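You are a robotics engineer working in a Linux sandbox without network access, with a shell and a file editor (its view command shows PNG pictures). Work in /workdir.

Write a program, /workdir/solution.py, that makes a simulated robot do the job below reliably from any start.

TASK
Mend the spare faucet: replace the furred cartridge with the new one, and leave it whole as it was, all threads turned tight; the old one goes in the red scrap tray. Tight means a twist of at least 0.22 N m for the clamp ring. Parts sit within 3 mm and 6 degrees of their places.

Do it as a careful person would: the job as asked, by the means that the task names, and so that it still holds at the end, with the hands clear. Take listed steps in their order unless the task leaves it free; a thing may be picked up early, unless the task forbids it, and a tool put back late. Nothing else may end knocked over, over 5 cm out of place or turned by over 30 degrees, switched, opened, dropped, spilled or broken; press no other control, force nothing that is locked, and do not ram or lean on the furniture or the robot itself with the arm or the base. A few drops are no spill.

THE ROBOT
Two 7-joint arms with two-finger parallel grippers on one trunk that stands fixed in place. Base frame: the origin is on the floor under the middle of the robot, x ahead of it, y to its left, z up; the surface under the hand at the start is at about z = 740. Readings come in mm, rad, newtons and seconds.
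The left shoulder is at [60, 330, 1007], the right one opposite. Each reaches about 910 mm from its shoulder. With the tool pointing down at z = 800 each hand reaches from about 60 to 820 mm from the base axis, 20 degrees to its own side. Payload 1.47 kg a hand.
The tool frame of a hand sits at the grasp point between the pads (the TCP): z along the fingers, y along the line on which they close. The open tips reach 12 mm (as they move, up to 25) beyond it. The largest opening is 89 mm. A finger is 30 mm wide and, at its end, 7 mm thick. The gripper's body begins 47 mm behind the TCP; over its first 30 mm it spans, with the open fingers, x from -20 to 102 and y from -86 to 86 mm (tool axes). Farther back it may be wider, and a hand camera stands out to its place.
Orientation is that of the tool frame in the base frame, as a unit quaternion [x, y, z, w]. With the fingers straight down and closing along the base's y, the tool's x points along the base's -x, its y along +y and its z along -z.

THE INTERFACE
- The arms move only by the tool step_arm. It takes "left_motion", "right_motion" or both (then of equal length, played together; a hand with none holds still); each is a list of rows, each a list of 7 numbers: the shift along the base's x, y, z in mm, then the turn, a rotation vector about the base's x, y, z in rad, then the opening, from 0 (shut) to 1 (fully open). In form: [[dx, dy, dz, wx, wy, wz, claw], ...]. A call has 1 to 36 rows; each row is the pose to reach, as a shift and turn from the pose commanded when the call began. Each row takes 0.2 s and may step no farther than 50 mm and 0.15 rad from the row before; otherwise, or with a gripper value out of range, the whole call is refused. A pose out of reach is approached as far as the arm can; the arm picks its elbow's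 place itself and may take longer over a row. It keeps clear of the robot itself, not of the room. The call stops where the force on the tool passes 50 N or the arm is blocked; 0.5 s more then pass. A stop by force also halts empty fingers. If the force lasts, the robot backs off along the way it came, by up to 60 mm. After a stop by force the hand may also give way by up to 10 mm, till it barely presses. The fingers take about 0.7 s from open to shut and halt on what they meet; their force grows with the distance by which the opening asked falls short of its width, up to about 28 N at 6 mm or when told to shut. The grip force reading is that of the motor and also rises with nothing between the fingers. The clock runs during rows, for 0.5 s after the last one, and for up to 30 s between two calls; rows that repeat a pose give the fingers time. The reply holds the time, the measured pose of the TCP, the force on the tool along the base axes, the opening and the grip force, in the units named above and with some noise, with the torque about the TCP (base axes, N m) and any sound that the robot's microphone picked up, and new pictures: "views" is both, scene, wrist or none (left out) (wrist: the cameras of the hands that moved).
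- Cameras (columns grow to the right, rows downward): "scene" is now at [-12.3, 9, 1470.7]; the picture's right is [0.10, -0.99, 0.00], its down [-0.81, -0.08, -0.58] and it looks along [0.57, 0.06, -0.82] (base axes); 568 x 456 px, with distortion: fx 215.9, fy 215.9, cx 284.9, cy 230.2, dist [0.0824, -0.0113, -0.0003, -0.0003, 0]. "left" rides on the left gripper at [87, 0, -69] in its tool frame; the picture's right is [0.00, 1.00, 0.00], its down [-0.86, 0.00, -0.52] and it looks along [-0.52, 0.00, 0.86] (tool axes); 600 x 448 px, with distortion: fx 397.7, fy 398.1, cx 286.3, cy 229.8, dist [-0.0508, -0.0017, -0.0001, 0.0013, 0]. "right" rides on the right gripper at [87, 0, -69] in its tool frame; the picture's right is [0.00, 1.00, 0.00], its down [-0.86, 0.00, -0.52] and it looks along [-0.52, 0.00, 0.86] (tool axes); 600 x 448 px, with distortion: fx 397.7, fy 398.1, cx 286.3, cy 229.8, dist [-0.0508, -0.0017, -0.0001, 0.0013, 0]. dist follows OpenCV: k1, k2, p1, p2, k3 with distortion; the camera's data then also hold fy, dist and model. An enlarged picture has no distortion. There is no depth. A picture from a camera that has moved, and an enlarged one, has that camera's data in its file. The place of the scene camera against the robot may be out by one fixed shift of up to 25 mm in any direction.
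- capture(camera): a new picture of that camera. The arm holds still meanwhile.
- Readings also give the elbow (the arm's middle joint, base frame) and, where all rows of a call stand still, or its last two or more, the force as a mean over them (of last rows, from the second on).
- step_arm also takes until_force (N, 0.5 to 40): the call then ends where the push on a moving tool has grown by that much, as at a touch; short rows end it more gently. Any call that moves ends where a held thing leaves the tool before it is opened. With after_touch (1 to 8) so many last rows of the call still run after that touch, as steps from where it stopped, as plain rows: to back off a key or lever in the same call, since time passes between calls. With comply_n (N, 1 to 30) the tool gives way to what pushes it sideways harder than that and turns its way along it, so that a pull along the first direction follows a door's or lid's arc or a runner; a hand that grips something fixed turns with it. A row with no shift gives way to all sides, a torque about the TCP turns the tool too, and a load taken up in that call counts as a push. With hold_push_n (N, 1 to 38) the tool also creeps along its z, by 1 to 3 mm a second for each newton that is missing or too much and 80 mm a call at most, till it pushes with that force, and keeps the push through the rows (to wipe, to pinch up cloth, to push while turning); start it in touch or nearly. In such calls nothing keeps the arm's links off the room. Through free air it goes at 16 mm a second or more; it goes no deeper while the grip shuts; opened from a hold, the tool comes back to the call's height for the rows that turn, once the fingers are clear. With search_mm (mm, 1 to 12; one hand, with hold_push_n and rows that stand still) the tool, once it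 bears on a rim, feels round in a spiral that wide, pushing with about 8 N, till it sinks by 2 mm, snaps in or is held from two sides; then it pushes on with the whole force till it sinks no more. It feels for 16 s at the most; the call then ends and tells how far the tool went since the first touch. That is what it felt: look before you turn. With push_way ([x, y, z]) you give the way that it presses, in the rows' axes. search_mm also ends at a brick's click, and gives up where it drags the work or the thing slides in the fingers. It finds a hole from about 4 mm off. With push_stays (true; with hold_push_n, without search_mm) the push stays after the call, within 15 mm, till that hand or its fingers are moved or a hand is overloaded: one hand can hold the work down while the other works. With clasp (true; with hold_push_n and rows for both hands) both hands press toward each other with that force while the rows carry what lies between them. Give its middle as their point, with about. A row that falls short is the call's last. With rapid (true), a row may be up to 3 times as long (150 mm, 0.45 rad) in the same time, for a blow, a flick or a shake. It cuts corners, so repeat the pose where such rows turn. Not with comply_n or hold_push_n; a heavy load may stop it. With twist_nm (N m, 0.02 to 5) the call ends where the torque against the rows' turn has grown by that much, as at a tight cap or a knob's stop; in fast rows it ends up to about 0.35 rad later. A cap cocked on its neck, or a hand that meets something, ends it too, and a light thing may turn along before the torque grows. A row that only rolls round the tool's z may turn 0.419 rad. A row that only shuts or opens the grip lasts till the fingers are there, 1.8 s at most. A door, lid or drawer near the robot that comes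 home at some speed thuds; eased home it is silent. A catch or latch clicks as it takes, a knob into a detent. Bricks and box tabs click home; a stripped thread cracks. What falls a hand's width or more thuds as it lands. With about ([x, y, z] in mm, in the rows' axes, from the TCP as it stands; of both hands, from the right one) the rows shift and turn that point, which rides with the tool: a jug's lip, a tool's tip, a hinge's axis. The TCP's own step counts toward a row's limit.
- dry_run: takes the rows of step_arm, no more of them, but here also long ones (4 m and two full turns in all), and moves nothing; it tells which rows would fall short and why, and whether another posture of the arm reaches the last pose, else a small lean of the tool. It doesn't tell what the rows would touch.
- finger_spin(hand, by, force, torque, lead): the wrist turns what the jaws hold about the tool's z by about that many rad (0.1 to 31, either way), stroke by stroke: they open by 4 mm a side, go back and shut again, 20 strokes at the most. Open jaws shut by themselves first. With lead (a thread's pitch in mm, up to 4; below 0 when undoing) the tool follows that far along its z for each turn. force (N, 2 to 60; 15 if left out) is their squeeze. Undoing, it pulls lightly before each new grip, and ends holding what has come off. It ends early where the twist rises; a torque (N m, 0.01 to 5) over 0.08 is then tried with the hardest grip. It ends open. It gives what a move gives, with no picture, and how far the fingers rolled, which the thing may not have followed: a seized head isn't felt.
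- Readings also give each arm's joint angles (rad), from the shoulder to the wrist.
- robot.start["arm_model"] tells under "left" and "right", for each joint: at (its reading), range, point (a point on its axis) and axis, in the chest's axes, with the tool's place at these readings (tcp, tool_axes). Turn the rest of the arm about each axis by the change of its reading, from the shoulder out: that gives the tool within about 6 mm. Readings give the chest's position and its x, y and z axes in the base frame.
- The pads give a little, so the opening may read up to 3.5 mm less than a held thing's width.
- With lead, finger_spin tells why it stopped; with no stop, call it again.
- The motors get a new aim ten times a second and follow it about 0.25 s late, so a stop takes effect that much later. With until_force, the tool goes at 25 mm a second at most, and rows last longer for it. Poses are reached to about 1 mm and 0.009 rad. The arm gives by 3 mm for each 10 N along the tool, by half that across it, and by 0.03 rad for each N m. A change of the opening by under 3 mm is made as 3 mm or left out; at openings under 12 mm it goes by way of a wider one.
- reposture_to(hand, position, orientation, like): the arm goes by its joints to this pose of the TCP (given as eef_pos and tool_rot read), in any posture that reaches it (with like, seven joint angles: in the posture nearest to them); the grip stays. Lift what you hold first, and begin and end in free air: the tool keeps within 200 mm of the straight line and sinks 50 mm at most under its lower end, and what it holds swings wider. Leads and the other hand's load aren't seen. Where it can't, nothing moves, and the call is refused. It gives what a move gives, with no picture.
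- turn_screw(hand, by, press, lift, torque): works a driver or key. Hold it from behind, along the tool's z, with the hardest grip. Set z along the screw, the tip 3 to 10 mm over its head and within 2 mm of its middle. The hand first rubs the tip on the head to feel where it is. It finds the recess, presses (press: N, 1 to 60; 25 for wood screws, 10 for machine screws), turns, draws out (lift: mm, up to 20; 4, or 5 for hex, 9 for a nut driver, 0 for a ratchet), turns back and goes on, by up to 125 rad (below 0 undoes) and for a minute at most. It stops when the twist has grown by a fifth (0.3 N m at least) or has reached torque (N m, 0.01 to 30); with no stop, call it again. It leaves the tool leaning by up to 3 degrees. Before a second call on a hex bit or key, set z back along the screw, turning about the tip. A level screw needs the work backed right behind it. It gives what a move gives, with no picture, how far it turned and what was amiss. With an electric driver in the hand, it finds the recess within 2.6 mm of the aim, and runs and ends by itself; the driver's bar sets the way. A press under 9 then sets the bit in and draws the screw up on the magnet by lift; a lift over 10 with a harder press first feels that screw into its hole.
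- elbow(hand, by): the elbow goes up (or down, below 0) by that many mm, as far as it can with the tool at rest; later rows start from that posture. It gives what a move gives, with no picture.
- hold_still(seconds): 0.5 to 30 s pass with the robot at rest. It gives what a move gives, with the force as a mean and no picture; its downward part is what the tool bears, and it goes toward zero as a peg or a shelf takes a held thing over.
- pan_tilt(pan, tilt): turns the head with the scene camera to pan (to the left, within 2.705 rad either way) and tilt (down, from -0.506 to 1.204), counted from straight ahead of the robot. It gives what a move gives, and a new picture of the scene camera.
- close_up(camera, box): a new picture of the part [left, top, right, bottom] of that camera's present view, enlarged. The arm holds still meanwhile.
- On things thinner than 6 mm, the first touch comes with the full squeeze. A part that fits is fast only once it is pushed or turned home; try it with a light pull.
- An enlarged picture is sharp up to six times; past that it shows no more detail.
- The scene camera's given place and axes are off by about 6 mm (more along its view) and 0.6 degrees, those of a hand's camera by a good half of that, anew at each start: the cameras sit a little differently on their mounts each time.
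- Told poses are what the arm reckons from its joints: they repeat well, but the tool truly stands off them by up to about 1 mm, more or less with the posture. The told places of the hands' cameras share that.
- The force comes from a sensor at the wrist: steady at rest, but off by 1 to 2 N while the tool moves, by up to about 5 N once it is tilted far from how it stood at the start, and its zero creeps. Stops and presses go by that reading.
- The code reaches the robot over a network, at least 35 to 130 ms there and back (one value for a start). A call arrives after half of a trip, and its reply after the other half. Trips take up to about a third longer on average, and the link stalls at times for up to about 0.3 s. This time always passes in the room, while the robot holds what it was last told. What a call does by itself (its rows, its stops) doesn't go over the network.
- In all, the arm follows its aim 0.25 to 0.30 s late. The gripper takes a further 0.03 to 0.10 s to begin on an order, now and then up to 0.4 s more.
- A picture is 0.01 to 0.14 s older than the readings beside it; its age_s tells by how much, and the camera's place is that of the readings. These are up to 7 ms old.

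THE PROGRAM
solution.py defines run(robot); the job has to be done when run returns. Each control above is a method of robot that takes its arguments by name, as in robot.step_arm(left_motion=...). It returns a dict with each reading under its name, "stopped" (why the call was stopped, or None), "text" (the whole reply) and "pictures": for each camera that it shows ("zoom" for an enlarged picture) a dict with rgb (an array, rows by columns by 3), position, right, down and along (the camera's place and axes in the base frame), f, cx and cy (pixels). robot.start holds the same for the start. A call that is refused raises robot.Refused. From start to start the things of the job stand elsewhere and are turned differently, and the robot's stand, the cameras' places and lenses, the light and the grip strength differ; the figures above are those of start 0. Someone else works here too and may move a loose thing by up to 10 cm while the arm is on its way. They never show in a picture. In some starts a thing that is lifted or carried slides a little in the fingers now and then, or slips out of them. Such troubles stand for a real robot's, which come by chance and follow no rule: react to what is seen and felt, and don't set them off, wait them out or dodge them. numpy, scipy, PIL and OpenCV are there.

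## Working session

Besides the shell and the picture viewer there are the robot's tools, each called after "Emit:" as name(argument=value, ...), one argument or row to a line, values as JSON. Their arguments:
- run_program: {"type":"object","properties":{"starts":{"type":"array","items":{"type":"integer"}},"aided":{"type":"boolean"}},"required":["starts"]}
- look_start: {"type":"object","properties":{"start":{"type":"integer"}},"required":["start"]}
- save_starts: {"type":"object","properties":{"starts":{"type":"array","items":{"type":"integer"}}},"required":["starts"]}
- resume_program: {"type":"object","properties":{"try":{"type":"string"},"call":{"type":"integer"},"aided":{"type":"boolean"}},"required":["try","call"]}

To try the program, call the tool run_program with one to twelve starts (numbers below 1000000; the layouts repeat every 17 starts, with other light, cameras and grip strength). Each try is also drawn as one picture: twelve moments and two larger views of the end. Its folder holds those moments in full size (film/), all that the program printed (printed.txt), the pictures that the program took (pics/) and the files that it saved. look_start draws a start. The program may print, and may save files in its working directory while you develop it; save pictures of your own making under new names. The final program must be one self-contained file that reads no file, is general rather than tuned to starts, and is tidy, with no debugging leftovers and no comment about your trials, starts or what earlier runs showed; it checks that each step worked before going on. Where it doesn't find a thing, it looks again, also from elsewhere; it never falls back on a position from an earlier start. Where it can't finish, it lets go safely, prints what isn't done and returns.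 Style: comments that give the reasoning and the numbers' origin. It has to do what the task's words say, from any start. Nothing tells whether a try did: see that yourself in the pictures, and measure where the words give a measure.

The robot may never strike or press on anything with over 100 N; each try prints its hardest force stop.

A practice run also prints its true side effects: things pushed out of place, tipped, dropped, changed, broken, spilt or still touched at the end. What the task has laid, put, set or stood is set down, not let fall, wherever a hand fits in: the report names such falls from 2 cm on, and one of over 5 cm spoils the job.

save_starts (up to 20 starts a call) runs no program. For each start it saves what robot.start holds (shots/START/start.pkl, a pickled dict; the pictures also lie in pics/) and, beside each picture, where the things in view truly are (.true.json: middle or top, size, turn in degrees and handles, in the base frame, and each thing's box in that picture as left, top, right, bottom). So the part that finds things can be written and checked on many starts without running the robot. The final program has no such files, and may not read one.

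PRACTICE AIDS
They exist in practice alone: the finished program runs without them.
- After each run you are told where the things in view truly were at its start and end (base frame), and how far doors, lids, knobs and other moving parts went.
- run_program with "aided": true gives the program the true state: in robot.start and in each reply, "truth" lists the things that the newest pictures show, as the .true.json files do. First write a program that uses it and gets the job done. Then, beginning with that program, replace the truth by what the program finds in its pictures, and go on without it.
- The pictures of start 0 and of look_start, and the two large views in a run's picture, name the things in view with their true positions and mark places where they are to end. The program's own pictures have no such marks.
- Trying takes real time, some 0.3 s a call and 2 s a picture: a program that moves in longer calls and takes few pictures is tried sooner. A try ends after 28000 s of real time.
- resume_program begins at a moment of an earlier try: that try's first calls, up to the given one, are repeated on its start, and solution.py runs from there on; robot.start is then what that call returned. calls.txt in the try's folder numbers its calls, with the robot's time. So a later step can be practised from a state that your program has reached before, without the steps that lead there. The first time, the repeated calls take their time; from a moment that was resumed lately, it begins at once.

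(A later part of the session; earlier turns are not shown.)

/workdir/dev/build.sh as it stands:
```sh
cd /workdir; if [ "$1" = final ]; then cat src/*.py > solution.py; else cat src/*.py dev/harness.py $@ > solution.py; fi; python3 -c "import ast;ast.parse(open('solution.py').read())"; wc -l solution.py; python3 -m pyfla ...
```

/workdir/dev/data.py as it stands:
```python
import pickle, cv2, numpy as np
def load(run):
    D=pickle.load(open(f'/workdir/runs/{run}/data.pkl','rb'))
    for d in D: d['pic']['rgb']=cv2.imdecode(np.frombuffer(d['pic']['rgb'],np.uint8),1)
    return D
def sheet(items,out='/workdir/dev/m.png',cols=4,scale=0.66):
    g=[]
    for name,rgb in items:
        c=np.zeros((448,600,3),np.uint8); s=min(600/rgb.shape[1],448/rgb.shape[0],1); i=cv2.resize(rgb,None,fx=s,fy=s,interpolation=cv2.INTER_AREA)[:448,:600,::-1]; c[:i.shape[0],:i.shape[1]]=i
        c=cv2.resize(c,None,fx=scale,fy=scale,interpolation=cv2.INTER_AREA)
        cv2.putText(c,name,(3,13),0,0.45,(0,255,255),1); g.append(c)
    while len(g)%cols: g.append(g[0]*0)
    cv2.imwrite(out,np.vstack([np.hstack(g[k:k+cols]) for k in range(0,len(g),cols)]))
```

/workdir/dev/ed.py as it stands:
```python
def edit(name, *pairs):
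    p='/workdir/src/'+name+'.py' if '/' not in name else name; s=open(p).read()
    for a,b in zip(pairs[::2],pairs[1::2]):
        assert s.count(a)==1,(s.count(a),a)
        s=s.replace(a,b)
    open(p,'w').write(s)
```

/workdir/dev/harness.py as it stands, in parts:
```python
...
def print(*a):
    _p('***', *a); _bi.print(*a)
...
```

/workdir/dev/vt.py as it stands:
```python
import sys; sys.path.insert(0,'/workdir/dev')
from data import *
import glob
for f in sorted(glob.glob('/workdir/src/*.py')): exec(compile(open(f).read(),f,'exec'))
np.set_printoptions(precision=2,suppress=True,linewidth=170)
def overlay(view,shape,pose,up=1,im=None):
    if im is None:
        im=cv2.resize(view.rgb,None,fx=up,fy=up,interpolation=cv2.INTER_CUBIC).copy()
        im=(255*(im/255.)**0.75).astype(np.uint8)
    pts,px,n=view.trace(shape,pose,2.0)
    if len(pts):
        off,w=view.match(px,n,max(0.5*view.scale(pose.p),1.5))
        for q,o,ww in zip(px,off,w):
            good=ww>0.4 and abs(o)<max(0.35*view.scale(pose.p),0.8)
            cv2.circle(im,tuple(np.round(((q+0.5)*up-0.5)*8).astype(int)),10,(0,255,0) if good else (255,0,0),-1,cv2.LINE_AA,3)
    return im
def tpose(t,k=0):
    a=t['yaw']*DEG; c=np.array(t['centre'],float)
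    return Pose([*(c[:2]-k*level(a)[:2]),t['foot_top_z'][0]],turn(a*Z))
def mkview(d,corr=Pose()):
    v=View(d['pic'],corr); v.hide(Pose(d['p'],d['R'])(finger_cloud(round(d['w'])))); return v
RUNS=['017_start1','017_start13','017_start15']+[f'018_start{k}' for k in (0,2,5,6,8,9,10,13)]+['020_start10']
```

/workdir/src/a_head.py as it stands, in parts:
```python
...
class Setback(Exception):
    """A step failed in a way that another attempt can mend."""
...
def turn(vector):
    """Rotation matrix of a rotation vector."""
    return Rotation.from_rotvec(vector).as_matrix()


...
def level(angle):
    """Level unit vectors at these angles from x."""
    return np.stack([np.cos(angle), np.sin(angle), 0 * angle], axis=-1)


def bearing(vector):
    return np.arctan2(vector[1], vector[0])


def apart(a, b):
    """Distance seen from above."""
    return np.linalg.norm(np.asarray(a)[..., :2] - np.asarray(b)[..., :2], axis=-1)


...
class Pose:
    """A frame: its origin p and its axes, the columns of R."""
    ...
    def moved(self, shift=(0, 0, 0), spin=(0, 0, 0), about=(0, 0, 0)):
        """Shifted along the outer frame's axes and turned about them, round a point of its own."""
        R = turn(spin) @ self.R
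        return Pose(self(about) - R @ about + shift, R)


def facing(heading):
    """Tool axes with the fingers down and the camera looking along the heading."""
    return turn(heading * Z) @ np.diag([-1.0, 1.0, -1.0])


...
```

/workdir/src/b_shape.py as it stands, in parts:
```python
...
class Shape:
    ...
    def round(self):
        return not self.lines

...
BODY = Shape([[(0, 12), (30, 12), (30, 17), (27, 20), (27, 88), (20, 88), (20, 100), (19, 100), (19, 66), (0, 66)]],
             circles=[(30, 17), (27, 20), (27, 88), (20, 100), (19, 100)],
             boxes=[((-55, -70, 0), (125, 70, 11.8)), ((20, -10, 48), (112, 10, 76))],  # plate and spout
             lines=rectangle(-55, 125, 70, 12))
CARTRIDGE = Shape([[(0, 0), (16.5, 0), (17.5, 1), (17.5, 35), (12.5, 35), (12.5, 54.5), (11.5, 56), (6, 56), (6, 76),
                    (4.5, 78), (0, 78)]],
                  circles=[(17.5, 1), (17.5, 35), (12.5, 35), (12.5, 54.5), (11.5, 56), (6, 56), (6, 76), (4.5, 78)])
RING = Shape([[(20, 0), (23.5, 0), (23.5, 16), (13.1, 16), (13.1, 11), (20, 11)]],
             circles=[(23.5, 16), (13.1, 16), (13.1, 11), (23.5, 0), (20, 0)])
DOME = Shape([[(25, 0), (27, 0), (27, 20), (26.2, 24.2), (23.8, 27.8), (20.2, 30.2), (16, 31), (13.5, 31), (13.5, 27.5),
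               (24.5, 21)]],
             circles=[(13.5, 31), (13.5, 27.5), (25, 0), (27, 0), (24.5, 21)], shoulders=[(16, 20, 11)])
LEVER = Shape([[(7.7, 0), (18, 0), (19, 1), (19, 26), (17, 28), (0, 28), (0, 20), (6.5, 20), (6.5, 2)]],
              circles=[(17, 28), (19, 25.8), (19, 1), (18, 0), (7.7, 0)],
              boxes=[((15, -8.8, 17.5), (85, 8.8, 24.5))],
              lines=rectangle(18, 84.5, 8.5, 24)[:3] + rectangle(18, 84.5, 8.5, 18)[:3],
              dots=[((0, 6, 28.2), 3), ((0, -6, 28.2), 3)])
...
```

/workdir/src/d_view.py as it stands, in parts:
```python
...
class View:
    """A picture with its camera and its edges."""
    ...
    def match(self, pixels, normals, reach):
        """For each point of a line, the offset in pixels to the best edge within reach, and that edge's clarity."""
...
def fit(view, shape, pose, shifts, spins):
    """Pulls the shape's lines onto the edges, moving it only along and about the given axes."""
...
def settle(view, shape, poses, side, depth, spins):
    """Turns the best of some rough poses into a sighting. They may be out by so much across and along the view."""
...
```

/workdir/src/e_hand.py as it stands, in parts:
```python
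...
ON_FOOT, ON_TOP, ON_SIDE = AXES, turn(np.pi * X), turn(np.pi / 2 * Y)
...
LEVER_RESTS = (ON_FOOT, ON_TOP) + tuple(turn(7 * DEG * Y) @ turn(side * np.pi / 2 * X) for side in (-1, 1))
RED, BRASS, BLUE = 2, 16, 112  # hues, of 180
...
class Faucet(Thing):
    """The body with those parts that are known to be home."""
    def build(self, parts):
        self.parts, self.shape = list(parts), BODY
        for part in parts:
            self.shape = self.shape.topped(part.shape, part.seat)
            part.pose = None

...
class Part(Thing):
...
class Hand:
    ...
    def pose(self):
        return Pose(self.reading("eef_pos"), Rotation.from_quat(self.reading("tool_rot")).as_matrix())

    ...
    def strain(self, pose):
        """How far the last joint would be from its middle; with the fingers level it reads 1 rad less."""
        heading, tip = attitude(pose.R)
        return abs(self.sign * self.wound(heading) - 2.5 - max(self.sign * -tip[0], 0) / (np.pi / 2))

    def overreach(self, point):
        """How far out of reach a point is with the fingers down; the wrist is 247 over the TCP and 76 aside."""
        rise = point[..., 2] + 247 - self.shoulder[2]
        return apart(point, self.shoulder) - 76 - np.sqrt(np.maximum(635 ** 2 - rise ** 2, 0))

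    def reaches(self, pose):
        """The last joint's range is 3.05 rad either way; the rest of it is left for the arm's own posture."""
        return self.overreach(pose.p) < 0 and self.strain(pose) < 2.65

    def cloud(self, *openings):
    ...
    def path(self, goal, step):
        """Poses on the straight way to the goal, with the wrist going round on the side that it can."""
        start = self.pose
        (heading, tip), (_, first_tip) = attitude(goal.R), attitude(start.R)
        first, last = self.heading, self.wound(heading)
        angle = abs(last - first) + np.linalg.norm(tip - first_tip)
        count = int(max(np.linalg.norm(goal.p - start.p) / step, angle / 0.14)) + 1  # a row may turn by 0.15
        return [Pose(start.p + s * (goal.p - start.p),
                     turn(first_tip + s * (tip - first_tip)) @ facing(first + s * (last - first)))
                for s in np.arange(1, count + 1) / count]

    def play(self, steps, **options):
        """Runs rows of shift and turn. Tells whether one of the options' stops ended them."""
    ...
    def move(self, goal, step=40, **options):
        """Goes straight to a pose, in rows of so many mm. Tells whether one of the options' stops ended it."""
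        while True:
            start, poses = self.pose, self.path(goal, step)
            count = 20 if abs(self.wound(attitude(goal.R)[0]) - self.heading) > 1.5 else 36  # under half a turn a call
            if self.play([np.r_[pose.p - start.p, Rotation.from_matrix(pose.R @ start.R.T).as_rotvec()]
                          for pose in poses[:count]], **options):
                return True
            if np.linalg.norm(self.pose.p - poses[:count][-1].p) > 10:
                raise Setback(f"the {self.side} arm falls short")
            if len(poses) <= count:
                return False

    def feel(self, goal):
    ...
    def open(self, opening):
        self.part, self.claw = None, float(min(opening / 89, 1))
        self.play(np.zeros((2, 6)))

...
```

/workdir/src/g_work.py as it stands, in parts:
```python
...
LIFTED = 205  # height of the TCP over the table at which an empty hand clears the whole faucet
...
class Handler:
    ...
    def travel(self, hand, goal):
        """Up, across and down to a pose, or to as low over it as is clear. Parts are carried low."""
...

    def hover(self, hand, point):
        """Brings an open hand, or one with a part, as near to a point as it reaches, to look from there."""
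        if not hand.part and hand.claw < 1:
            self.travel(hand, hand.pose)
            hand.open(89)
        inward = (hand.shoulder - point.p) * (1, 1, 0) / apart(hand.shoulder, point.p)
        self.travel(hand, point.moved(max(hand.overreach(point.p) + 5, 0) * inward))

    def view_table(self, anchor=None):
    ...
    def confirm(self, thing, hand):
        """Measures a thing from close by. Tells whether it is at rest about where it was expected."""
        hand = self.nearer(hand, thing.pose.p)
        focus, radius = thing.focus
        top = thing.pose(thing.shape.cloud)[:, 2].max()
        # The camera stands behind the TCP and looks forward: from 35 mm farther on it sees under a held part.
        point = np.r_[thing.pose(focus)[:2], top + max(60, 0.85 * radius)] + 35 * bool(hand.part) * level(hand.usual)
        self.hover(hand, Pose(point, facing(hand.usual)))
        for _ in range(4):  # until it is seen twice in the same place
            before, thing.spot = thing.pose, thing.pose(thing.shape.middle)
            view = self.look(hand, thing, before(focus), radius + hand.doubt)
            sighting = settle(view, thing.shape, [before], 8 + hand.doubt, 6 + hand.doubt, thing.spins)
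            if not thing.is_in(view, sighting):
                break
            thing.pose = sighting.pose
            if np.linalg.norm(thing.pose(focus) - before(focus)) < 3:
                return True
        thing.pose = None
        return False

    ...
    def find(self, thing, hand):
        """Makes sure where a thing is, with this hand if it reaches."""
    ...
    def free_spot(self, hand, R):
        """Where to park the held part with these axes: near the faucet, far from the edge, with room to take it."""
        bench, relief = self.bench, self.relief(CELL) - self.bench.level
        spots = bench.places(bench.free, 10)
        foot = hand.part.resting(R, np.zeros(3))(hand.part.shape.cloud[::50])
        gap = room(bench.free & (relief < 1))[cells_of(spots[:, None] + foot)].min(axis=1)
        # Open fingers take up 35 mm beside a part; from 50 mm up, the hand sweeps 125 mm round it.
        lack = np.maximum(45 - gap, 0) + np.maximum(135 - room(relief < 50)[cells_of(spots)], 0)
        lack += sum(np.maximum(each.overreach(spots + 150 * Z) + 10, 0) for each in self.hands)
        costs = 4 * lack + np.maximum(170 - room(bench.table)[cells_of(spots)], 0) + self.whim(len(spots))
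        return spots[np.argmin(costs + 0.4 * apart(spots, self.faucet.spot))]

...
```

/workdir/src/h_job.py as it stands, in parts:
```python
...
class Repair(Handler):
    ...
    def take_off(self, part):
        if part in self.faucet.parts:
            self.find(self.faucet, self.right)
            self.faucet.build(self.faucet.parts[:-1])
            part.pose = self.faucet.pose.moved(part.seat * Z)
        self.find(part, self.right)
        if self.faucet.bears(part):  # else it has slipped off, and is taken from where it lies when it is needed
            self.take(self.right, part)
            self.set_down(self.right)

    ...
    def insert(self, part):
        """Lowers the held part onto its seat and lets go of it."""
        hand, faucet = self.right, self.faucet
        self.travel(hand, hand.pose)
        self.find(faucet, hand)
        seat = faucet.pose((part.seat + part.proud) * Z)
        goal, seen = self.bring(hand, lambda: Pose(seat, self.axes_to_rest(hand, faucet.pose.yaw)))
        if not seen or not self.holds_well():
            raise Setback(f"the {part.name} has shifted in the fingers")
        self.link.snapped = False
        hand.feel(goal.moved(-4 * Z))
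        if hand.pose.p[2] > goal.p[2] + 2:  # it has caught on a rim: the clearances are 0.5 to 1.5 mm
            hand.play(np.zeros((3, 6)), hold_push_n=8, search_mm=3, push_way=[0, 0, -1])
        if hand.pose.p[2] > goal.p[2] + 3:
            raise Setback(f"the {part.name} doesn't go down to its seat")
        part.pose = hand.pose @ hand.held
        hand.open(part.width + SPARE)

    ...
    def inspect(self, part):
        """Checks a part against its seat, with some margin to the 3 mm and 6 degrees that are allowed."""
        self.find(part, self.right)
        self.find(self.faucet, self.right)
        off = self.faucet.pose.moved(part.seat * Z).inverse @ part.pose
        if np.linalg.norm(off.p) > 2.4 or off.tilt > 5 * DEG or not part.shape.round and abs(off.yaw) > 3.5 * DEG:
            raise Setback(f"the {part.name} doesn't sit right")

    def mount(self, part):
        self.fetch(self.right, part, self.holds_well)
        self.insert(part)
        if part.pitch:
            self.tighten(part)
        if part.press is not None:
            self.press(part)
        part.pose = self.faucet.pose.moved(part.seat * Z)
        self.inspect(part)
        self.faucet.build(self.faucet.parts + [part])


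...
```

View /workdir/dev/m.png

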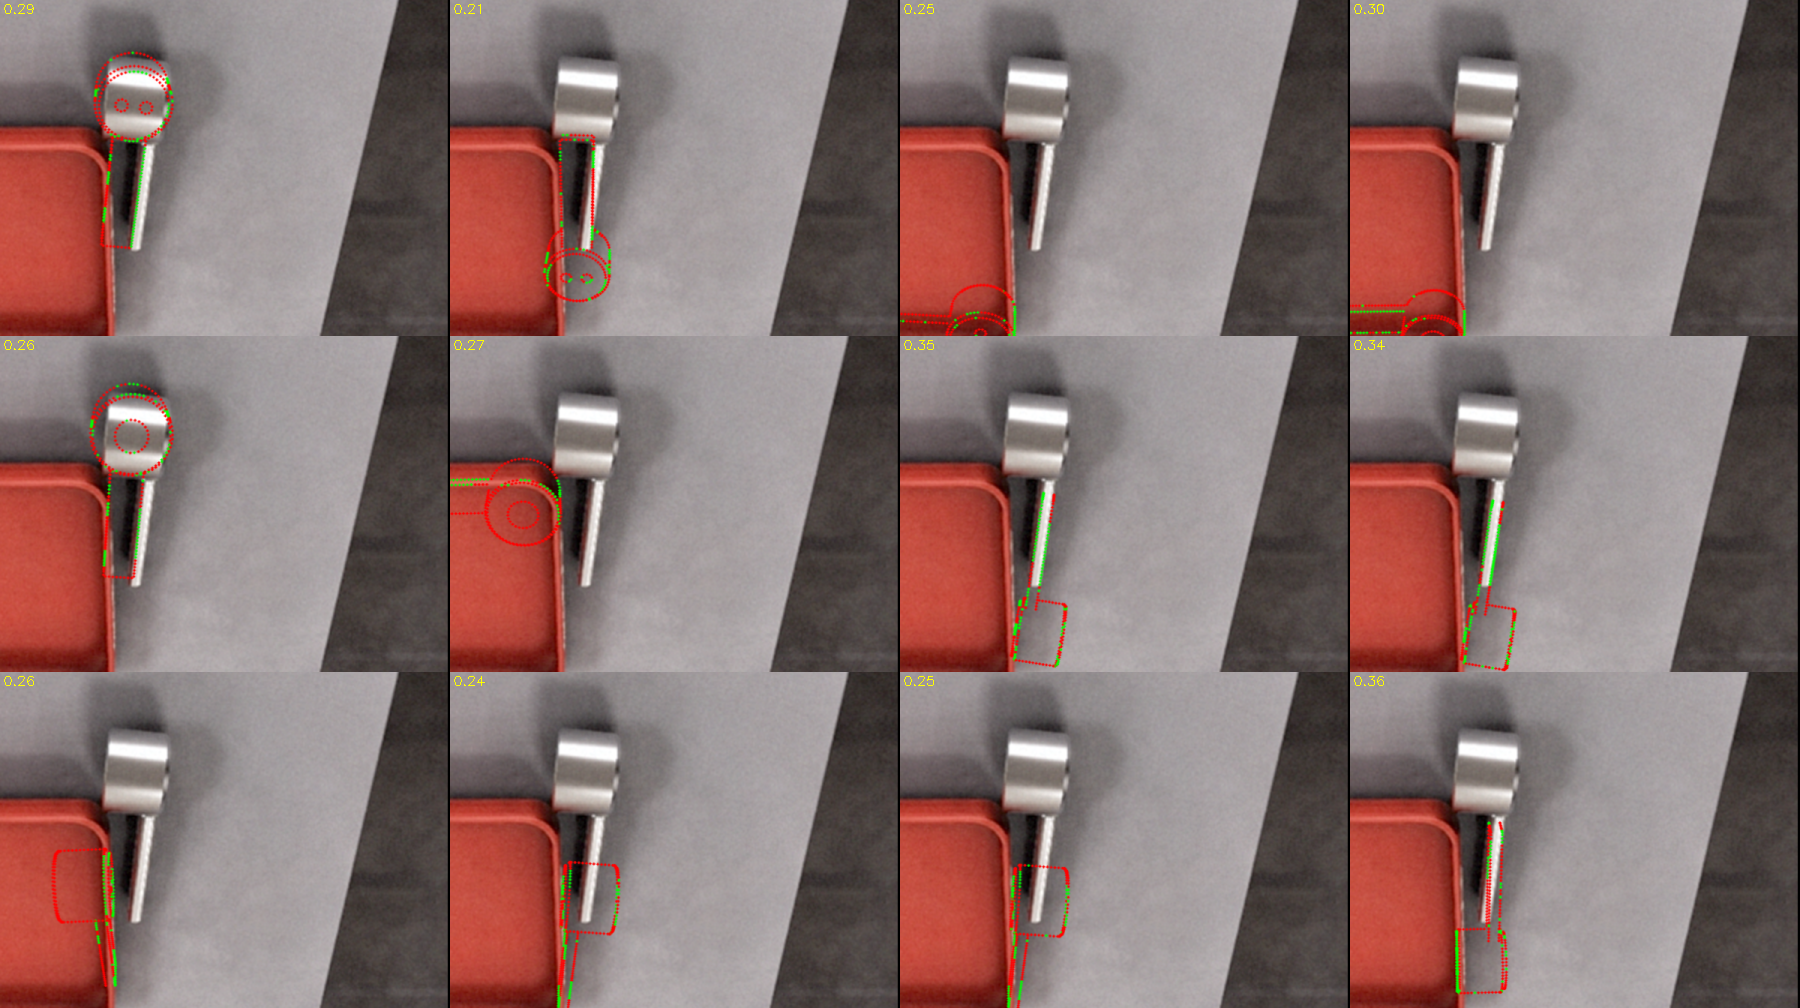

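```bash
cd /workdir; cat > dev/bias.py <<'E'
import re,glob,sys,numpy as np,collections
np.set_printoptions(precision=2,suppress=True,linewidth=170)
B=collections.defaultdict(lambda: collections.defaultdict(list))
for pat in sys.argv[1:]:
  for f in sorted(glob.glob(f'/workdir/runs/{pat}/log.txt')):
    for l in open(f):
        m=re.match(r'\[\d+\] confirm (.*?) True \[(.*?)\] err \[(.*?)\]',l)
        if m:
            p=np.array(m[2].split(),float); e=np.array(m[3].split(),float)
            if np.abs(e).max()<3.5: B[('confirm',m[1],'seat' if p[2]>790 else 'table')][f].append(e)
        m=re.match(r'\[\d+\] measure (.*?) True .* err \[(.*?)\]',l)
        if m: B[('measure',m[1],'')][f].append(np.array(m[2].split(),float))
for k in sorted(B):
    M=np.array([np.mean(v,0) for v in B[k].values()])
    print(f'{str(k):50s}',M.mean(0),M.std(0),' z:',M[:,2])
E
python3 dev/bias.py '021*' '023*'; grep -h "confirm scrap" runs/02[13]*/log.txt | cut -c1-170; python3 - <<'E'
import json,glob,numpy as np
for s in range(17):
    f=glob.glob(f'/workdir/shots/{s}/pics/*scene.true.json')
    if not f: continue
    T=json.load(open(f[0])); T=T if isinstance(T,list) else T.get('things',T)
    d={t['name']:t for t in T}
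    c=d.get('faucet lever') or d.get('spare faucet'); fa=d['spare faucet']; a=np.radians(fa['yaw']); ax=np.array(fa['centre'][:2])-35*np.array([np.cos(a),np.sin(a)])
    r=np.hypot(ax[0]-60,ax[1]+330); print(s,ax.round(),'ceiling',round(760+np.sqrt(635**2-(r-76)**2)))
E
```

```text
('confirm', 'clamp ring', 'seat')                  [0.13 1.01 1.4 ] [0.37 0.9  0.4 ]  z: [1.75 0.6  1.8  1.55 1.4  1.3 ]
('confirm', 'clamp ring', 'table')                 [0.08 0.4  0.92] [0.55 0.58 0.38]  z: [1.3 0.3 0.7 1.  1.3]
('confirm', 'dome cover', 'seat')                  [-0.02  0.51  0.61] [0.4  0.8  0.25]  z: [0.43 0.6  0.43 1.12 0.67 0.4 ]
('confirm', 'dome cover', 'table')                 [-0.17  0.66  0.84] [0.61 1.19 0.66]  z: [-0.4  1.4  1.4  0.9  0.9]
('confirm', 'faucet', 'table')                     [-0.29  0.32  0.24] [0.95 0.77 0.33]  z: [ 0.17  0.64  0.34  0.75  0.06 -0.2  -0.11]
('confirm', 'furred cartridge', 'seat')            [-0.14  0.58  0.9 ] [0.62 0.86 0.43]  z: [0.8 0.8 1.7 0.8 0.4]
('confirm', 'furred cartridge', 'table')           [-0.63 -0.46  0.19] [1.1  0.82 0.69]  z: [-0.4   1.1   0.43 -0.8   0.63]
('confirm', 'lever', 'seat')                       [0.08 0.51 0.71] [0.45 0.8  0.48]  z: [0.7  1.   1.   1.54 0.06 0.5  0.17]
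('confirm', 'lever', 'table')                      [-0.15  0.31  0.75] [0.39 0.85 0.38]  z: [1.23 0.73 0.3 ]
('confirm', 'new cartridge', 'seat')               [0.12 1.02 1.36] [0.4  0.77 0.34]  z: [1.1 1.4 1.9 1.5 0.9]
('confirm', 'new cartridge', 'table')              [0.01 0.33 0.88] [0.86 0.69 0.41]  z: [0.6  0.7  0.4  1.75 0.75 1.1  0.85]
('confirm', 'scrap tray', 'table')                 [-1.01 -1.54 -0.98] [1.54 1.06 1.11]  z: [-0.55  0.7  -0.8  -1.6  -2.65]
('measure', 'clamp ring', '')                      [-0.07  0.8   0.87] [0.41 0.76 0.37]  z: [0.8  0.5  1.55 0.9  0.6 ]
('measure', 'dome cover', '')                      [-0.02  0.47  0.78] [0.38 1.07 0.45]  z: [0.9  0.3  0.65 1.65 0.84 0.35]
('measure', 'furred cartridge', '')                [-0.25 -0.01  0.66] [0.7  0.22 0.47]  z: [ 0.35  1.15  0.9  -0.1   1.  ]
('measure', 'lever', '')                           [-0.08  0.69  0.43] [0.27 1.03 0.7 ]  z: [ 0.9   0.4   1.1   1.19 -0.52 -0.48]
('measure', 'new cartridge', '')                   [0.34 0.43 0.81] [0.54 0.79 0.42]  z: [0.55 0.4  1.6  0.8  0.7 ]
[278] confirm scrap tray True [580.5 306.3 739.8] err [-2.5 -1.7 -0.2] yaw -0.4 0.92/326 0.92/324 cpu 0.3
[310] confirm scrap tray True [580.3 306.5 739.1] err [-2.7 -1.5 -0.9] yaw -0.5 0.87/326 cpu 0.2
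[273] confirm scrap tray True [571.9 188.7 740.7] err [ 0.9 -3.3  0.7] yaw 0.8 q [ 0.4  0.3 -0.1] 0.91/324 0.68/325 cpu 0.2
[307] confirm scrap tray True [572.  188.1 740.6] err [ 1.  -3.9  0.6] yaw 0.8 q [ 0.3  0.3 -0.1] 0.68/326 cpu 0.2
[287] confirm scrap tray True [569.9 289.1 739.2] err [-2.1 -0.9 -0.8] yaw 0.4 q [ 0.2  0.3 -0.1] 0.96/326 cpu 0.1
[320] confirm scrap tray True [570.6 287.1 739.2] err [-1.4 -2.9 -0.8] yaw 0.5 q [ 0.1  0.2 -0. ] 0.69/326 cpu 0.2
[286] confirm scrap tray True [487.9 258.5 736.1] err [-1.1  0.5 -3.9] yaw 0.7 q [ 0.3  0.  -0.1] 0.69/316 cpu 0.1
[318] confirm scrap tray True [486.6 257.6 738.4] err [-2.4 -0.4 -1.6] yaw 0.7 q [ 0.2  0.  -0. ] 0.73/319 0.64/311 0.70/311 cpu 0.4
[297] confirm scrap tray True [533.8 298.6 737.3] err [ 0.8 -0.4 -2.7] yaw -0.5 q [ 0.6  0.2 -0.6] 0.71/326 cpu 0.1
[327] confirm scrap tray False   q [ 0.6  0.2 -0.6] 0.71/326 0.88/326 0.70/326 0.87/326 cpu 0.5
[332] confirm scrap tray False   q [ 0.6  0.2 -0.5] 0.70/326 0.70/326 0.70/326 0.88/326 cpu 0.5
[346] confirm scrap tray True [533.8 298.4 737.4] err [ 0.8 -0.6 -2.6] yaw -0.5 q [ 0.4  0.2 -0.4] 0.70/326 cpu 0.1
0 [512. -36.] ceiling 1194
1 [523.  28.] ceiling 1139
2 [631. -59.] ceiling 1067
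3 [579. -15.] ceiling 1109
4 [605. -28.] ceiling 1083
5 [554. -67.] ceiling 1172
6 [639. -77.] ceiling 1066
7 [482.  -4.] ceiling 1201
8 [527.  37.] ceiling 1127
9 [661. -62.] ceiling 1013
10 [ 535. -144.] ceiling 1223
11 [630.  28.] ceiling 975
12 [ 617. -129.] ceiling 1130
13 [676. -82.] ceiling 999
14 [604.  -8.] ceiling 1066
15 [505. -52.] ceiling 1209
16 [461. -65.] ceiling 1249
```

```bash
cd /workdir; awk -F'[][]' '$2>330 && $2<530' runs/023_start14/log.txt | cut -c1-190
```

```text
[333] confirm new cartridge True [ 617.7 -302.6  745.8] err [0.6 1.  1.8] tilt 0.9/0 q [ 0.4  0.4 -0.4] 0.75/362 cpu 0.1
[338] grip right new cartridge at [ 617.6 -302.5  809.4] hd -90 lean 0 w 24.3 spare 22 cpu 0.1
[347] confirm faucet True [605.9  -8.  740.5] err [ 1.4 -0.   0.5] tilt 0.0/0 yaw -0.1 q [ 0.7  0.6 -0.3] 0.66/703 cpu 0.2
[348] measure new cartridge True tcp-in-part [ 0.3 -0.9 64.4] lean 0.5 err [0.4 0.9 1.6] tilt 0.2/1 0.70/234 0.70/234 cpu 0.1
[362]    STOP stopped in row 3 (right hand): it sank and bears again, or is held from two sides; the commanded pose is now the measured one
[364] insert new cartridge off seat [-1.2 -0.5  1. ] cpu 0.4
[368] confirm new cartridge True [605.7  -7.3 807.9] err [0.5 0.9 1.9] tilt 0.4/0 q [ 0.7  0.6 -0.3] 0.79/288 cpu 0.1
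[369] confirm faucet True [605.5  -8.1 740.1] err [ 1.2 -0.1  0.1] tilt 0.0/0 yaw 0.1 q [ 0.7  0.6 -0.3] 0.65/709 cpu 0.2
[369] inspect new cartridge off [-0.8  0.2  1.8] tilt 0.4 yaw -0.2 cpu 0.3
[375] confirm clamp ring True [530.  138.2 740.7] err [-0.   0.3  0.7] tilt 0.5/0 q [ 0.9  0.8 -0.2] 0.71/270 cpu 0.1
[384] grip right clamp ring at [530.2 137.6 765.9] hd -105 lean 0 w 47.1 spare 22 cpu 0.1
[393] confirm faucet True [605.4  -7.6 740.4] err [1.2 0.5 0.4] tilt 0.0/0 yaw 0.3 q [ 0.7  0.5 -0.3] 0.56/1067 cpu 0.3
[394] measure clamp ring True tcp-in-part [ 0.4  1.6 23.6] lean 0.7 err [0.3 1.5 1.6] tilt 0.1/1 0.62/247 0.62/247 cpu 0.1
[414]    STOP stopped in row 3 (right hand): it sank and bears again, or is held from two sides; the commanded pose is now the measured one
[415] insert clamp ring off seat [-0.5 -1.   5.1] cpu 0.5
[477] tighten wrist -0.56 cpu 0.1
[481] confirm clamp ring True [604.9  -7.7 831.3] err [0.8 0.4 1.3] tilt 1.5/0 q [ 0.7  0.6 -0.2] 0.65/167 cpu 0.1
[482] confirm faucet True [606.1  -7.2 742.2] err [2.2 0.8 2.2] tilt 0.0/0 yaw 0.7 q [ 0.7  0.6 -0.3] 0.39/958 cpu 0.3
[482] inspect clamp ring off [ 0.5 -1.2 -1. ] tilt 1.5 yaw -0.3 cpu 0.4
[486] confirm dome cover True [ 480.5 -201.   740.9] err [0.4 1.1 1.4] tilt 0.6/0 q [ 0.6  0.1 -0.3] 0.70/262 cpu 0.1
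[494] grip right dome cover at [ 480.8 -201.1  765.2] hd -90 lean 0 w 54.3 spare 22 cpu 0.1
[503] confirm faucet True [604.9  -7.5 739.7] err [ 0.8  0.5 -0.3] tilt 0.0/0 yaw 0.6 q [ 0.7  0.5 -0.3] 0.55/950 0.54/950 cpu 0.6
[505] measure dome cover True tcp-in-part [ 0.8  0.2 23.6] lean 0.6 err [0.1 1.8 1.5] tilt 0.8/1 0.59/254 0.59/254 cpu 0.2
[524]    STOP stopped in row 3 (right hand): it sank and bears again, or is held from two sides; the commanded pose is now the measured one
[526] insert dome cover off seat [-1.3 -1.5  2.9] cpu 0.8
```

```bash
cd /workdir; cat >> dev/vt.py <<'E'
def dv(d):
    v=View(d['pic'],Pose(*d['corr'])); v.depth=d['depth'].astype(np.float32); return v
any_way = (ON_FOOT, ON_TOP, ON_SIDE)
_c = dict(shape=CARTRIDGE, rests=(ON_FOOT, ON_SIDE), width=25, tips=38, handle=(0, 0, 17), seat=66)
PARTS={p.name:p for p in [Part("furred cartridge", hue=BRASS, **_c),Part("new cartridge", hue=BLUE, **_c),
 Part("clamp ring", RING, BRASS, any_way, width=47, handle=(0, 0, 8), seat=90, proud=4, pitch=1.5),
 Part("dome cover", DOME, None, any_way, width=54, handle=(0, 0, 10), seat=88, proud=1.5, press=31),
 Part("lever", LEVER, None, LEVER_RESTS, width=38, handle=(56, 0, 21), seat=124, proud=1, press=0)]}
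def faucet_of(d):
    f=Faucet('faucet',BODY); f.build([PARTS[n] for n in d['parts']]); f.pose=d['faucet'] and Pose(*d['faucet']); return f
E
cat > dev/t15.py <<'E'
from vt import *
D=load('023_start14'); it=[]
for d in D:
    if d['name']=='faucet' and 340<d['t']<510:
        v=dv(d); f=faucet_of(d); s=settle(v,f.shape,[Pose(*d['prior'])],8,6,(Z,))
        s2=fit(v,f.shape,Pose(*d['prior']),AXES,(Z,))
        print(d['t'],d['parts'],d['prior'][0],s.pose.p,round(s.quality,2),'| fit only',s2.pose.p,round(s2.quality,2))
        it.append((f"{d['t']:.0f} {s.quality:.2f}",overlay(v,f.shape,s.pose,1)))
sheet(it,cols=3,scale=1)
E
cd dev; python3 t15.py
```

```text
347.1 [] [605.68  -7.89 740.99] [605.89  -8.05 740.5 ] 0.66 | fit only [605.89  -8.05 740.48] 0.65
369.2 [] [605.89  -8.05 740.5 ] [605.48  -8.11 740.13] 0.65 | fit only [605.48  -8.11 740.13] 0.65
393.0 ['new cartridge'] [605.48  -8.11 740.13] [605.4   -7.55 740.43] 0.56 | fit only [605.4   -7.55 740.42] 0.56
482.5 ['new cartridge'] [605.4   -7.55 740.43] [606.14  -7.22 742.23] 0.39 | fit only [606.14  -7.22 742.22] 0.38
503.2 ['new cartridge', 'clamp ring'] [606.14  -7.22 742.23] [604.76  -7.53 739.26] 0.55 | fit only [604.77  -7.54 739.25] 0.55
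503.2 ['new cartridge', 'clamp ring'] [604.76  -7.53 739.26] [604.87  -7.52 739.71] 0.54 | fit only [604.87  -7.51 739.72] 0.54
```

View /workdir/dev/m.png

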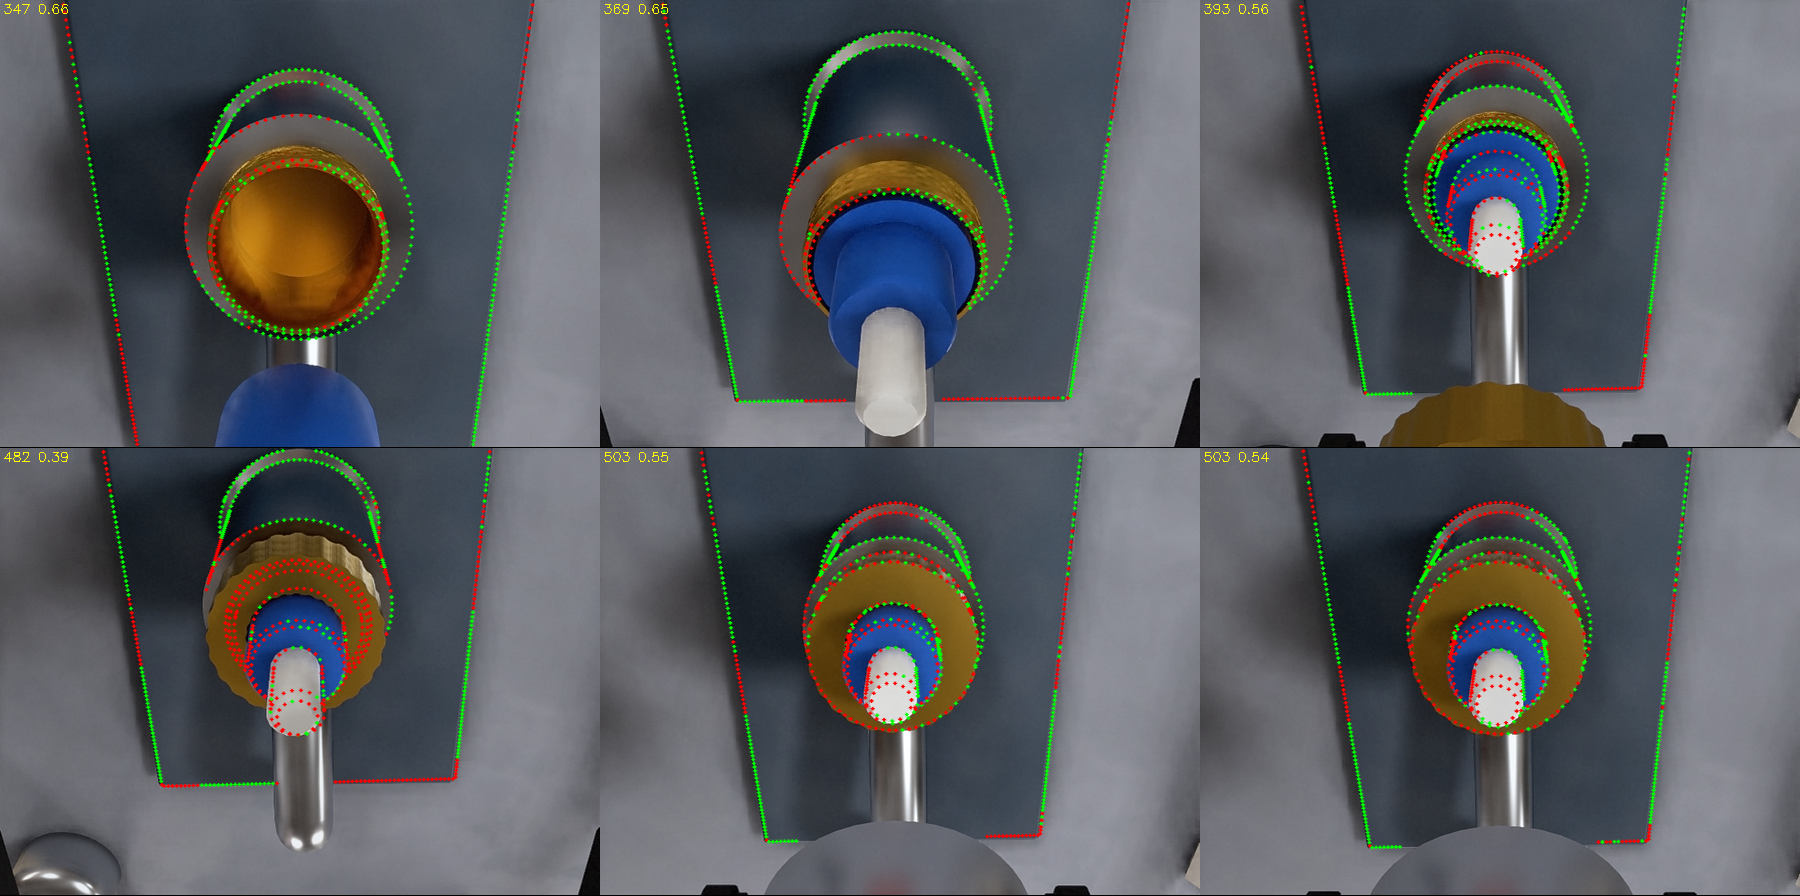

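```bash
cd /workdir; cat > /tmp/p1.py <<'E'
import sys; sys.path.insert(0,'dev')
from ed import edit
edit('e_hand',
'''    def overreach(self, point):
        """How far out of reach a point is with the fingers down; the wrist is 247 over the TCP and 76 aside."""
        rise = point[..., 2] + 247 - self.shoulder[2]
        return apart(point, self.shoulder) - 76 - np.sqrt(np.maximum(635 ** 2 - rise ** 2, 0))

    def reaches(self, pose):
        """The last joint's range is 3.05 rad either way; the rest of it is left for the arm's own posture."""
        return self.overreach(pose.p) < 0 and self.strain(pose) < 2.65
''',
'''    def overreach(self, point, fingers=-Z):
        """How far out of reach a point is. The wrist is 247 behind the TCP and 76 aside; the arm is 648 long."""
        arm = point - 247 * fingers - self.shoulder
        return apart(arm, (0, 0)) - 76 - np.sqrt(np.maximum(635 ** 2 - arm[..., 2] ** 2, 0))

    def reaches(self, pose):
        """The last joint's range is 3.05 rad either way; the rest of it is left for the arm's own posture."""
        return self.overreach(pose.p, pose.R[:, 2]) < 0 and self.strain(pose) < 2.65

    def drawn_in(self, pose):
        """A pose, moved toward the shoulder at its height if it is out of reach."""
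        return pose.moved(-max(self.overreach(pose.p, pose.R[:, 2]), 0) * level(bearing(pose.p - self.shoulder)))
''',
'''        """Poses on the straight way to the goal, with the wrist going round on the side that it can."""
        start = self.pose
''',
'''        """Poses on the straight way to the goal, kept within reach, with the wrist going round on the side it can."""
        start, goal = self.pose, self.drawn_in(goal)
''',
'''        return [Pose(start.p + s * (goal.p - start.p),
                     turn(first_tip + s * (tip - first_tip)) @ facing(first + s * (last - first)))
                for s in np.arange(1, count + 1) / count]
''',
'''        return [Pose(start.p + s * (goal.p - start.p),
                     turn(first_tip + s * (tip - first_tip)) @ facing(first + s * (last - first)))
                for s in np.arange(1, count + 1) / count]
''',
'''kept within reach, with the wrist going round on the side it can."""''','''or to as near as is in reach, with the wrist going the way it can."""''',
'''        while True:
            start, poses = self.pose, self.path(goal, step)
''','''        for _ in range(8):
            start, poses = self.pose, self.path(goal, step)
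''',
'''            if np.linalg.norm(self.pose.p - poses[:count][-1].p) > 10:
                raise Setback(f"the {self.side} arm falls short")
            if len(poses) <= count:
                return False
''','''            # Rows count from the pose last asked for, which lies deeper after pressing: what is left is made up for.
            if len(poses) <= count and np.linalg.norm(self.pose.p - poses[-1].p) < 3:
                return False
        raise Setback(f"the {self.side} arm falls short")
''')
edit('g_work',
'''    def hover(self, hand, point):
        """Brings an open hand, or one with a part, as near to a point as it reaches, to look from there."""
''','''    def hover(self, hand, pose):
        """Brings an open hand, or one with a part, as near to a pose as it can, to look from there."""
''',
'''        inward = (hand.shoulder - point.p) * (1, 1, 0) / apart(hand.shoulder, point.p)
        self.travel(hand, point.moved(max(hand.overreach(point.p) + 5, 0) * inward))
''','''        self.travel(hand, hand.drawn_in(pose))
''',
'''            if np.linalg.norm(thing.pose(focus) - before(focus)) < 3:
''','''            if np.linalg.norm(thing.pose(focus) - before(focus)) < max(3, radius / 20):
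''',
'''        lack += sum(np.maximum(each.overreach(spots + 150 * Z) + 10, 0) for each in self.hands)
''','''        lack += sum(np.maximum(each.overreach(spots + LIFTED * Z), 0) for each in self.hands)
''')
edit('h_job',
'''        if hand.pose.p[2] > goal.p[2] + 2:  # it has caught on a rim: the clearances are 0.5 to 1.5 mm
            hand.play(np.zeros((3, 6)), hold_push_n=8, search_mm=3, push_way=[0, 0, -1])
        if hand.pose.p[2] > goal.p[2] + 3:
''','''        # Heights are seen to 2 mm. The clearances are 0.5 to 1.5 mm, and a rim holds a part up by 5 mm or more.
        if hand.pose.p[2] > goal.p[2] + 3.5:
            hand.play(np.zeros((3, 6)), hold_push_n=8, search_mm=3, push_way=[0, 0, -1])
        if hand.pose.p[2] > goal.p[2] + 3.5:
''',
'''        """Checks a part against its seat, with some margin to the 3 mm and 6 degrees that are allowed."""
        self.find(part, self.right)
        self.find(self.faucet, self.right)
        off = self.faucet.pose.moved(part.seat * Z).inverse @ part.pose
        if np.linalg.norm(off.p) > 2.4 or''','''        """Checks a part against its seat, with some margin to the 6 degrees that are allowed."""
        part.pose = seat = self.faucet.pose.moved(part.seat * Z)
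        self.find(part, self.right)
        off = seat.inverse @ part.pose
        if np.linalg.norm(off.p) > 3 or''',
'''        part.pose = self.faucet.pose.moved(part.seat * Z)
        self.inspect(part)
''','''        self.inspect(part)
''')
E
python3 /tmp/p1.py && bash dev/build.sh
```

```text
1479 solution.py
```

```bash
cd /workdir; cat > /tmp/p2.py <<'E'
import sys; sys.path.insert(0,'dev')
from ed import edit
edit('e_hand',
'''or to as near as is in reach, with the wrist going the way it can."""
        start, goal = self.pose, self.drawn_in(goal)
''','''as far as in reach, with the wrist going round the way it can."""
        start = self.pose
''',
'''        return [Pose(start.p + s * (goal.p - start.p),
                     turn(first_tip + s * (tip - first_tip)) @ facing(first + s * (last - first)))
''','''        return [self.drawn_in(Pose(start.p + s * (goal.p - start.p),
                                   turn(first_tip + s * (tip - first_tip)) @ facing(first + s * (last - first))))
''')
E
python3 /tmp/p2.py && bash dev/build.sh
```

```text
1479 solution.py
```

Emit:
run_program(
  starts=[11,13,9,14],
  aided=true,
)

```text
start 11: the program ran to its end; ended at 602 s after 329 calls; force stops 0; side effects: none; picture: runs/024_start11/film.png
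truly, at the start (base frame, mm): spare faucet middle [631.0, -7.0, 790.0], turned -89.0 degrees; new cartridge middle [595.0, -218.0, 783.0], turned -103.0 degrees; dome cover middle [631.0, 28.0, 844.0], turned -89.0 degrees; faucet lever middle [631.0, -5.0, 878.0], turned -89.0 degrees; scrap tray top [619.0, 360.0, 744.0], turned -81.0 degrees; red scrap tray middle [619.0, 360.0, 755.0], turned -81.0 degrees; white parts tray middle [595.0, -259.0, 747.0], turned -103.0 degrees
truly, at the end (base frame, mm): spare faucet middle [631.0, -7.0, 790.0], turned -89.0 degrees; dome cover middle [631.0, 28.0, 844.0], turned -89.0 degrees; faucet lever middle [632.0, -5.0, 878.0], turned -88.0 degrees; furred cartridge middle [620.0, 359.0, 783.0], turned -89.0 degrees; scrap tray top [619.0, 360.0, 744.0], turned -81.0 degrees

start 13: the program ran to its end; ended at 706 s after 384 calls; force stops 0; side effects: none; picture: runs/024_start13/film.png
truly, at the start (base frame, mm): spare faucet middle [677.0, -117.0, 790.0], turned -89.0 degrees; new cartridge middle [567.0, -294.0, 783.0], turned -87.0 degrees; dome cover middle [677.0, -82.0, 844.0], turned -89.0 degrees; faucet lever middle [677.0, -115.0, 878.0], turned -89.0 degrees; scrap tray top [682.0, 264.0, 744.0], turned -90.0 degrees
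truly, at the end (base frame, mm): spare faucet middle [677.0, -117.0, 790.0], turned -89.0 degrees; new cartridge middle [677.0, -82.0, 845.0], turned -71.0 degrees; dome cover middle [677.0, -82.0, 844.0], turned -16.0 degrees; faucet lever middle [677.0, -115.0, 878.0], turned -89.0 degrees; furred cartridge middle [683.0, 264.0, 783.0], turned -83.0 degrees; scrap tray top [682.0, 264.0, 744.0], turned -90.0 degrees; white parts tray middle [579.0, -333.0, 747.0], turned -87.0 degrees
Setback: the new cartridge has shifted in the fingers
Setback: the dome cover slipped out of the fingers
solution.py:204: RuntimeWarning: invalid value encountered in arccos
  rise = np.arctan2(up, across) - np.sign(up) * np.arccos(rounding / np.hypot(across, up))

start 9: the program ran to its end; ended at 678 s after 380 calls; force stops 0; side effects: none; picture: runs/024_start9/film.png
truly, at the start (base frame, mm): spare faucet middle [662.0, -97.0, 790.0], turned -89.0 degrees; new cartridge middle [689.0, -342.0, 783.0], turned -93.0 degrees; dome cover middle [662.0, -62.0, 844.0], turned -89.0 degrees; faucet lever middle [662.0, -95.0, 878.0], turned -89.0 degrees; scrap tray top [630.0, 257.0, 744.0], turned -84.0 degrees; red scrap tray middle [630.0, 257.0, 755.0], turned -84.0 degrees
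truly, at the end (base frame, mm): spare faucet middle [662.0, -97.0, 790.0], turned -89.0 degrees; dome cover middle [662.0, -62.0, 844.0], turned -89.0 degrees; faucet lever middle [663.0, -95.0, 878.0], turned -88.0 degrees; furred cartridge middle [631.0, 259.0, 783.0], turned -89.0 degrees; scrap tray top [630.0, 257.0, 744.0], turned -84.0 degrees
Setback: the fingers shut to 0 mm instead of 47

start 14: the program ran to its end; ended at 578 s after 327 calls; force stops 0; side effects: none; picture: runs/024_start14/film.png
truly, at the start (base frame, mm): spare faucet middle [605.0, -43.0, 790.0], turned -89.0 degrees; new cartridge middle [617.0, -303.0, 783.0], turned -81.0 degrees; dome cover middle [605.0, -8.0, 844.0], turned -89.0 degrees; faucet lever middle [605.0, -41.0, 878.0], turned -89.0 degrees; scrap tray top [572.0, 290.0, 744.0], turned -88.0 degrees; red scrap tray middle [572.0, 290.0, 755.0], turned -88.0 degrees
truly, at the end (base frame, mm): spare faucet middle [605.0, -43.0, 790.0], turned -89.0 degrees; dome cover middle [605.0, -8.0, 844.0], turned -90.0 degrees; faucet lever middle [606.0, -41.0, 878.0], turned -88.0 degrees; furred cartridge middle [571.0, 291.0, 783.0], turned -89.0 degrees; scrap tray top [572.0, 290.0, 744.0], turned -88.0 degrees
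```

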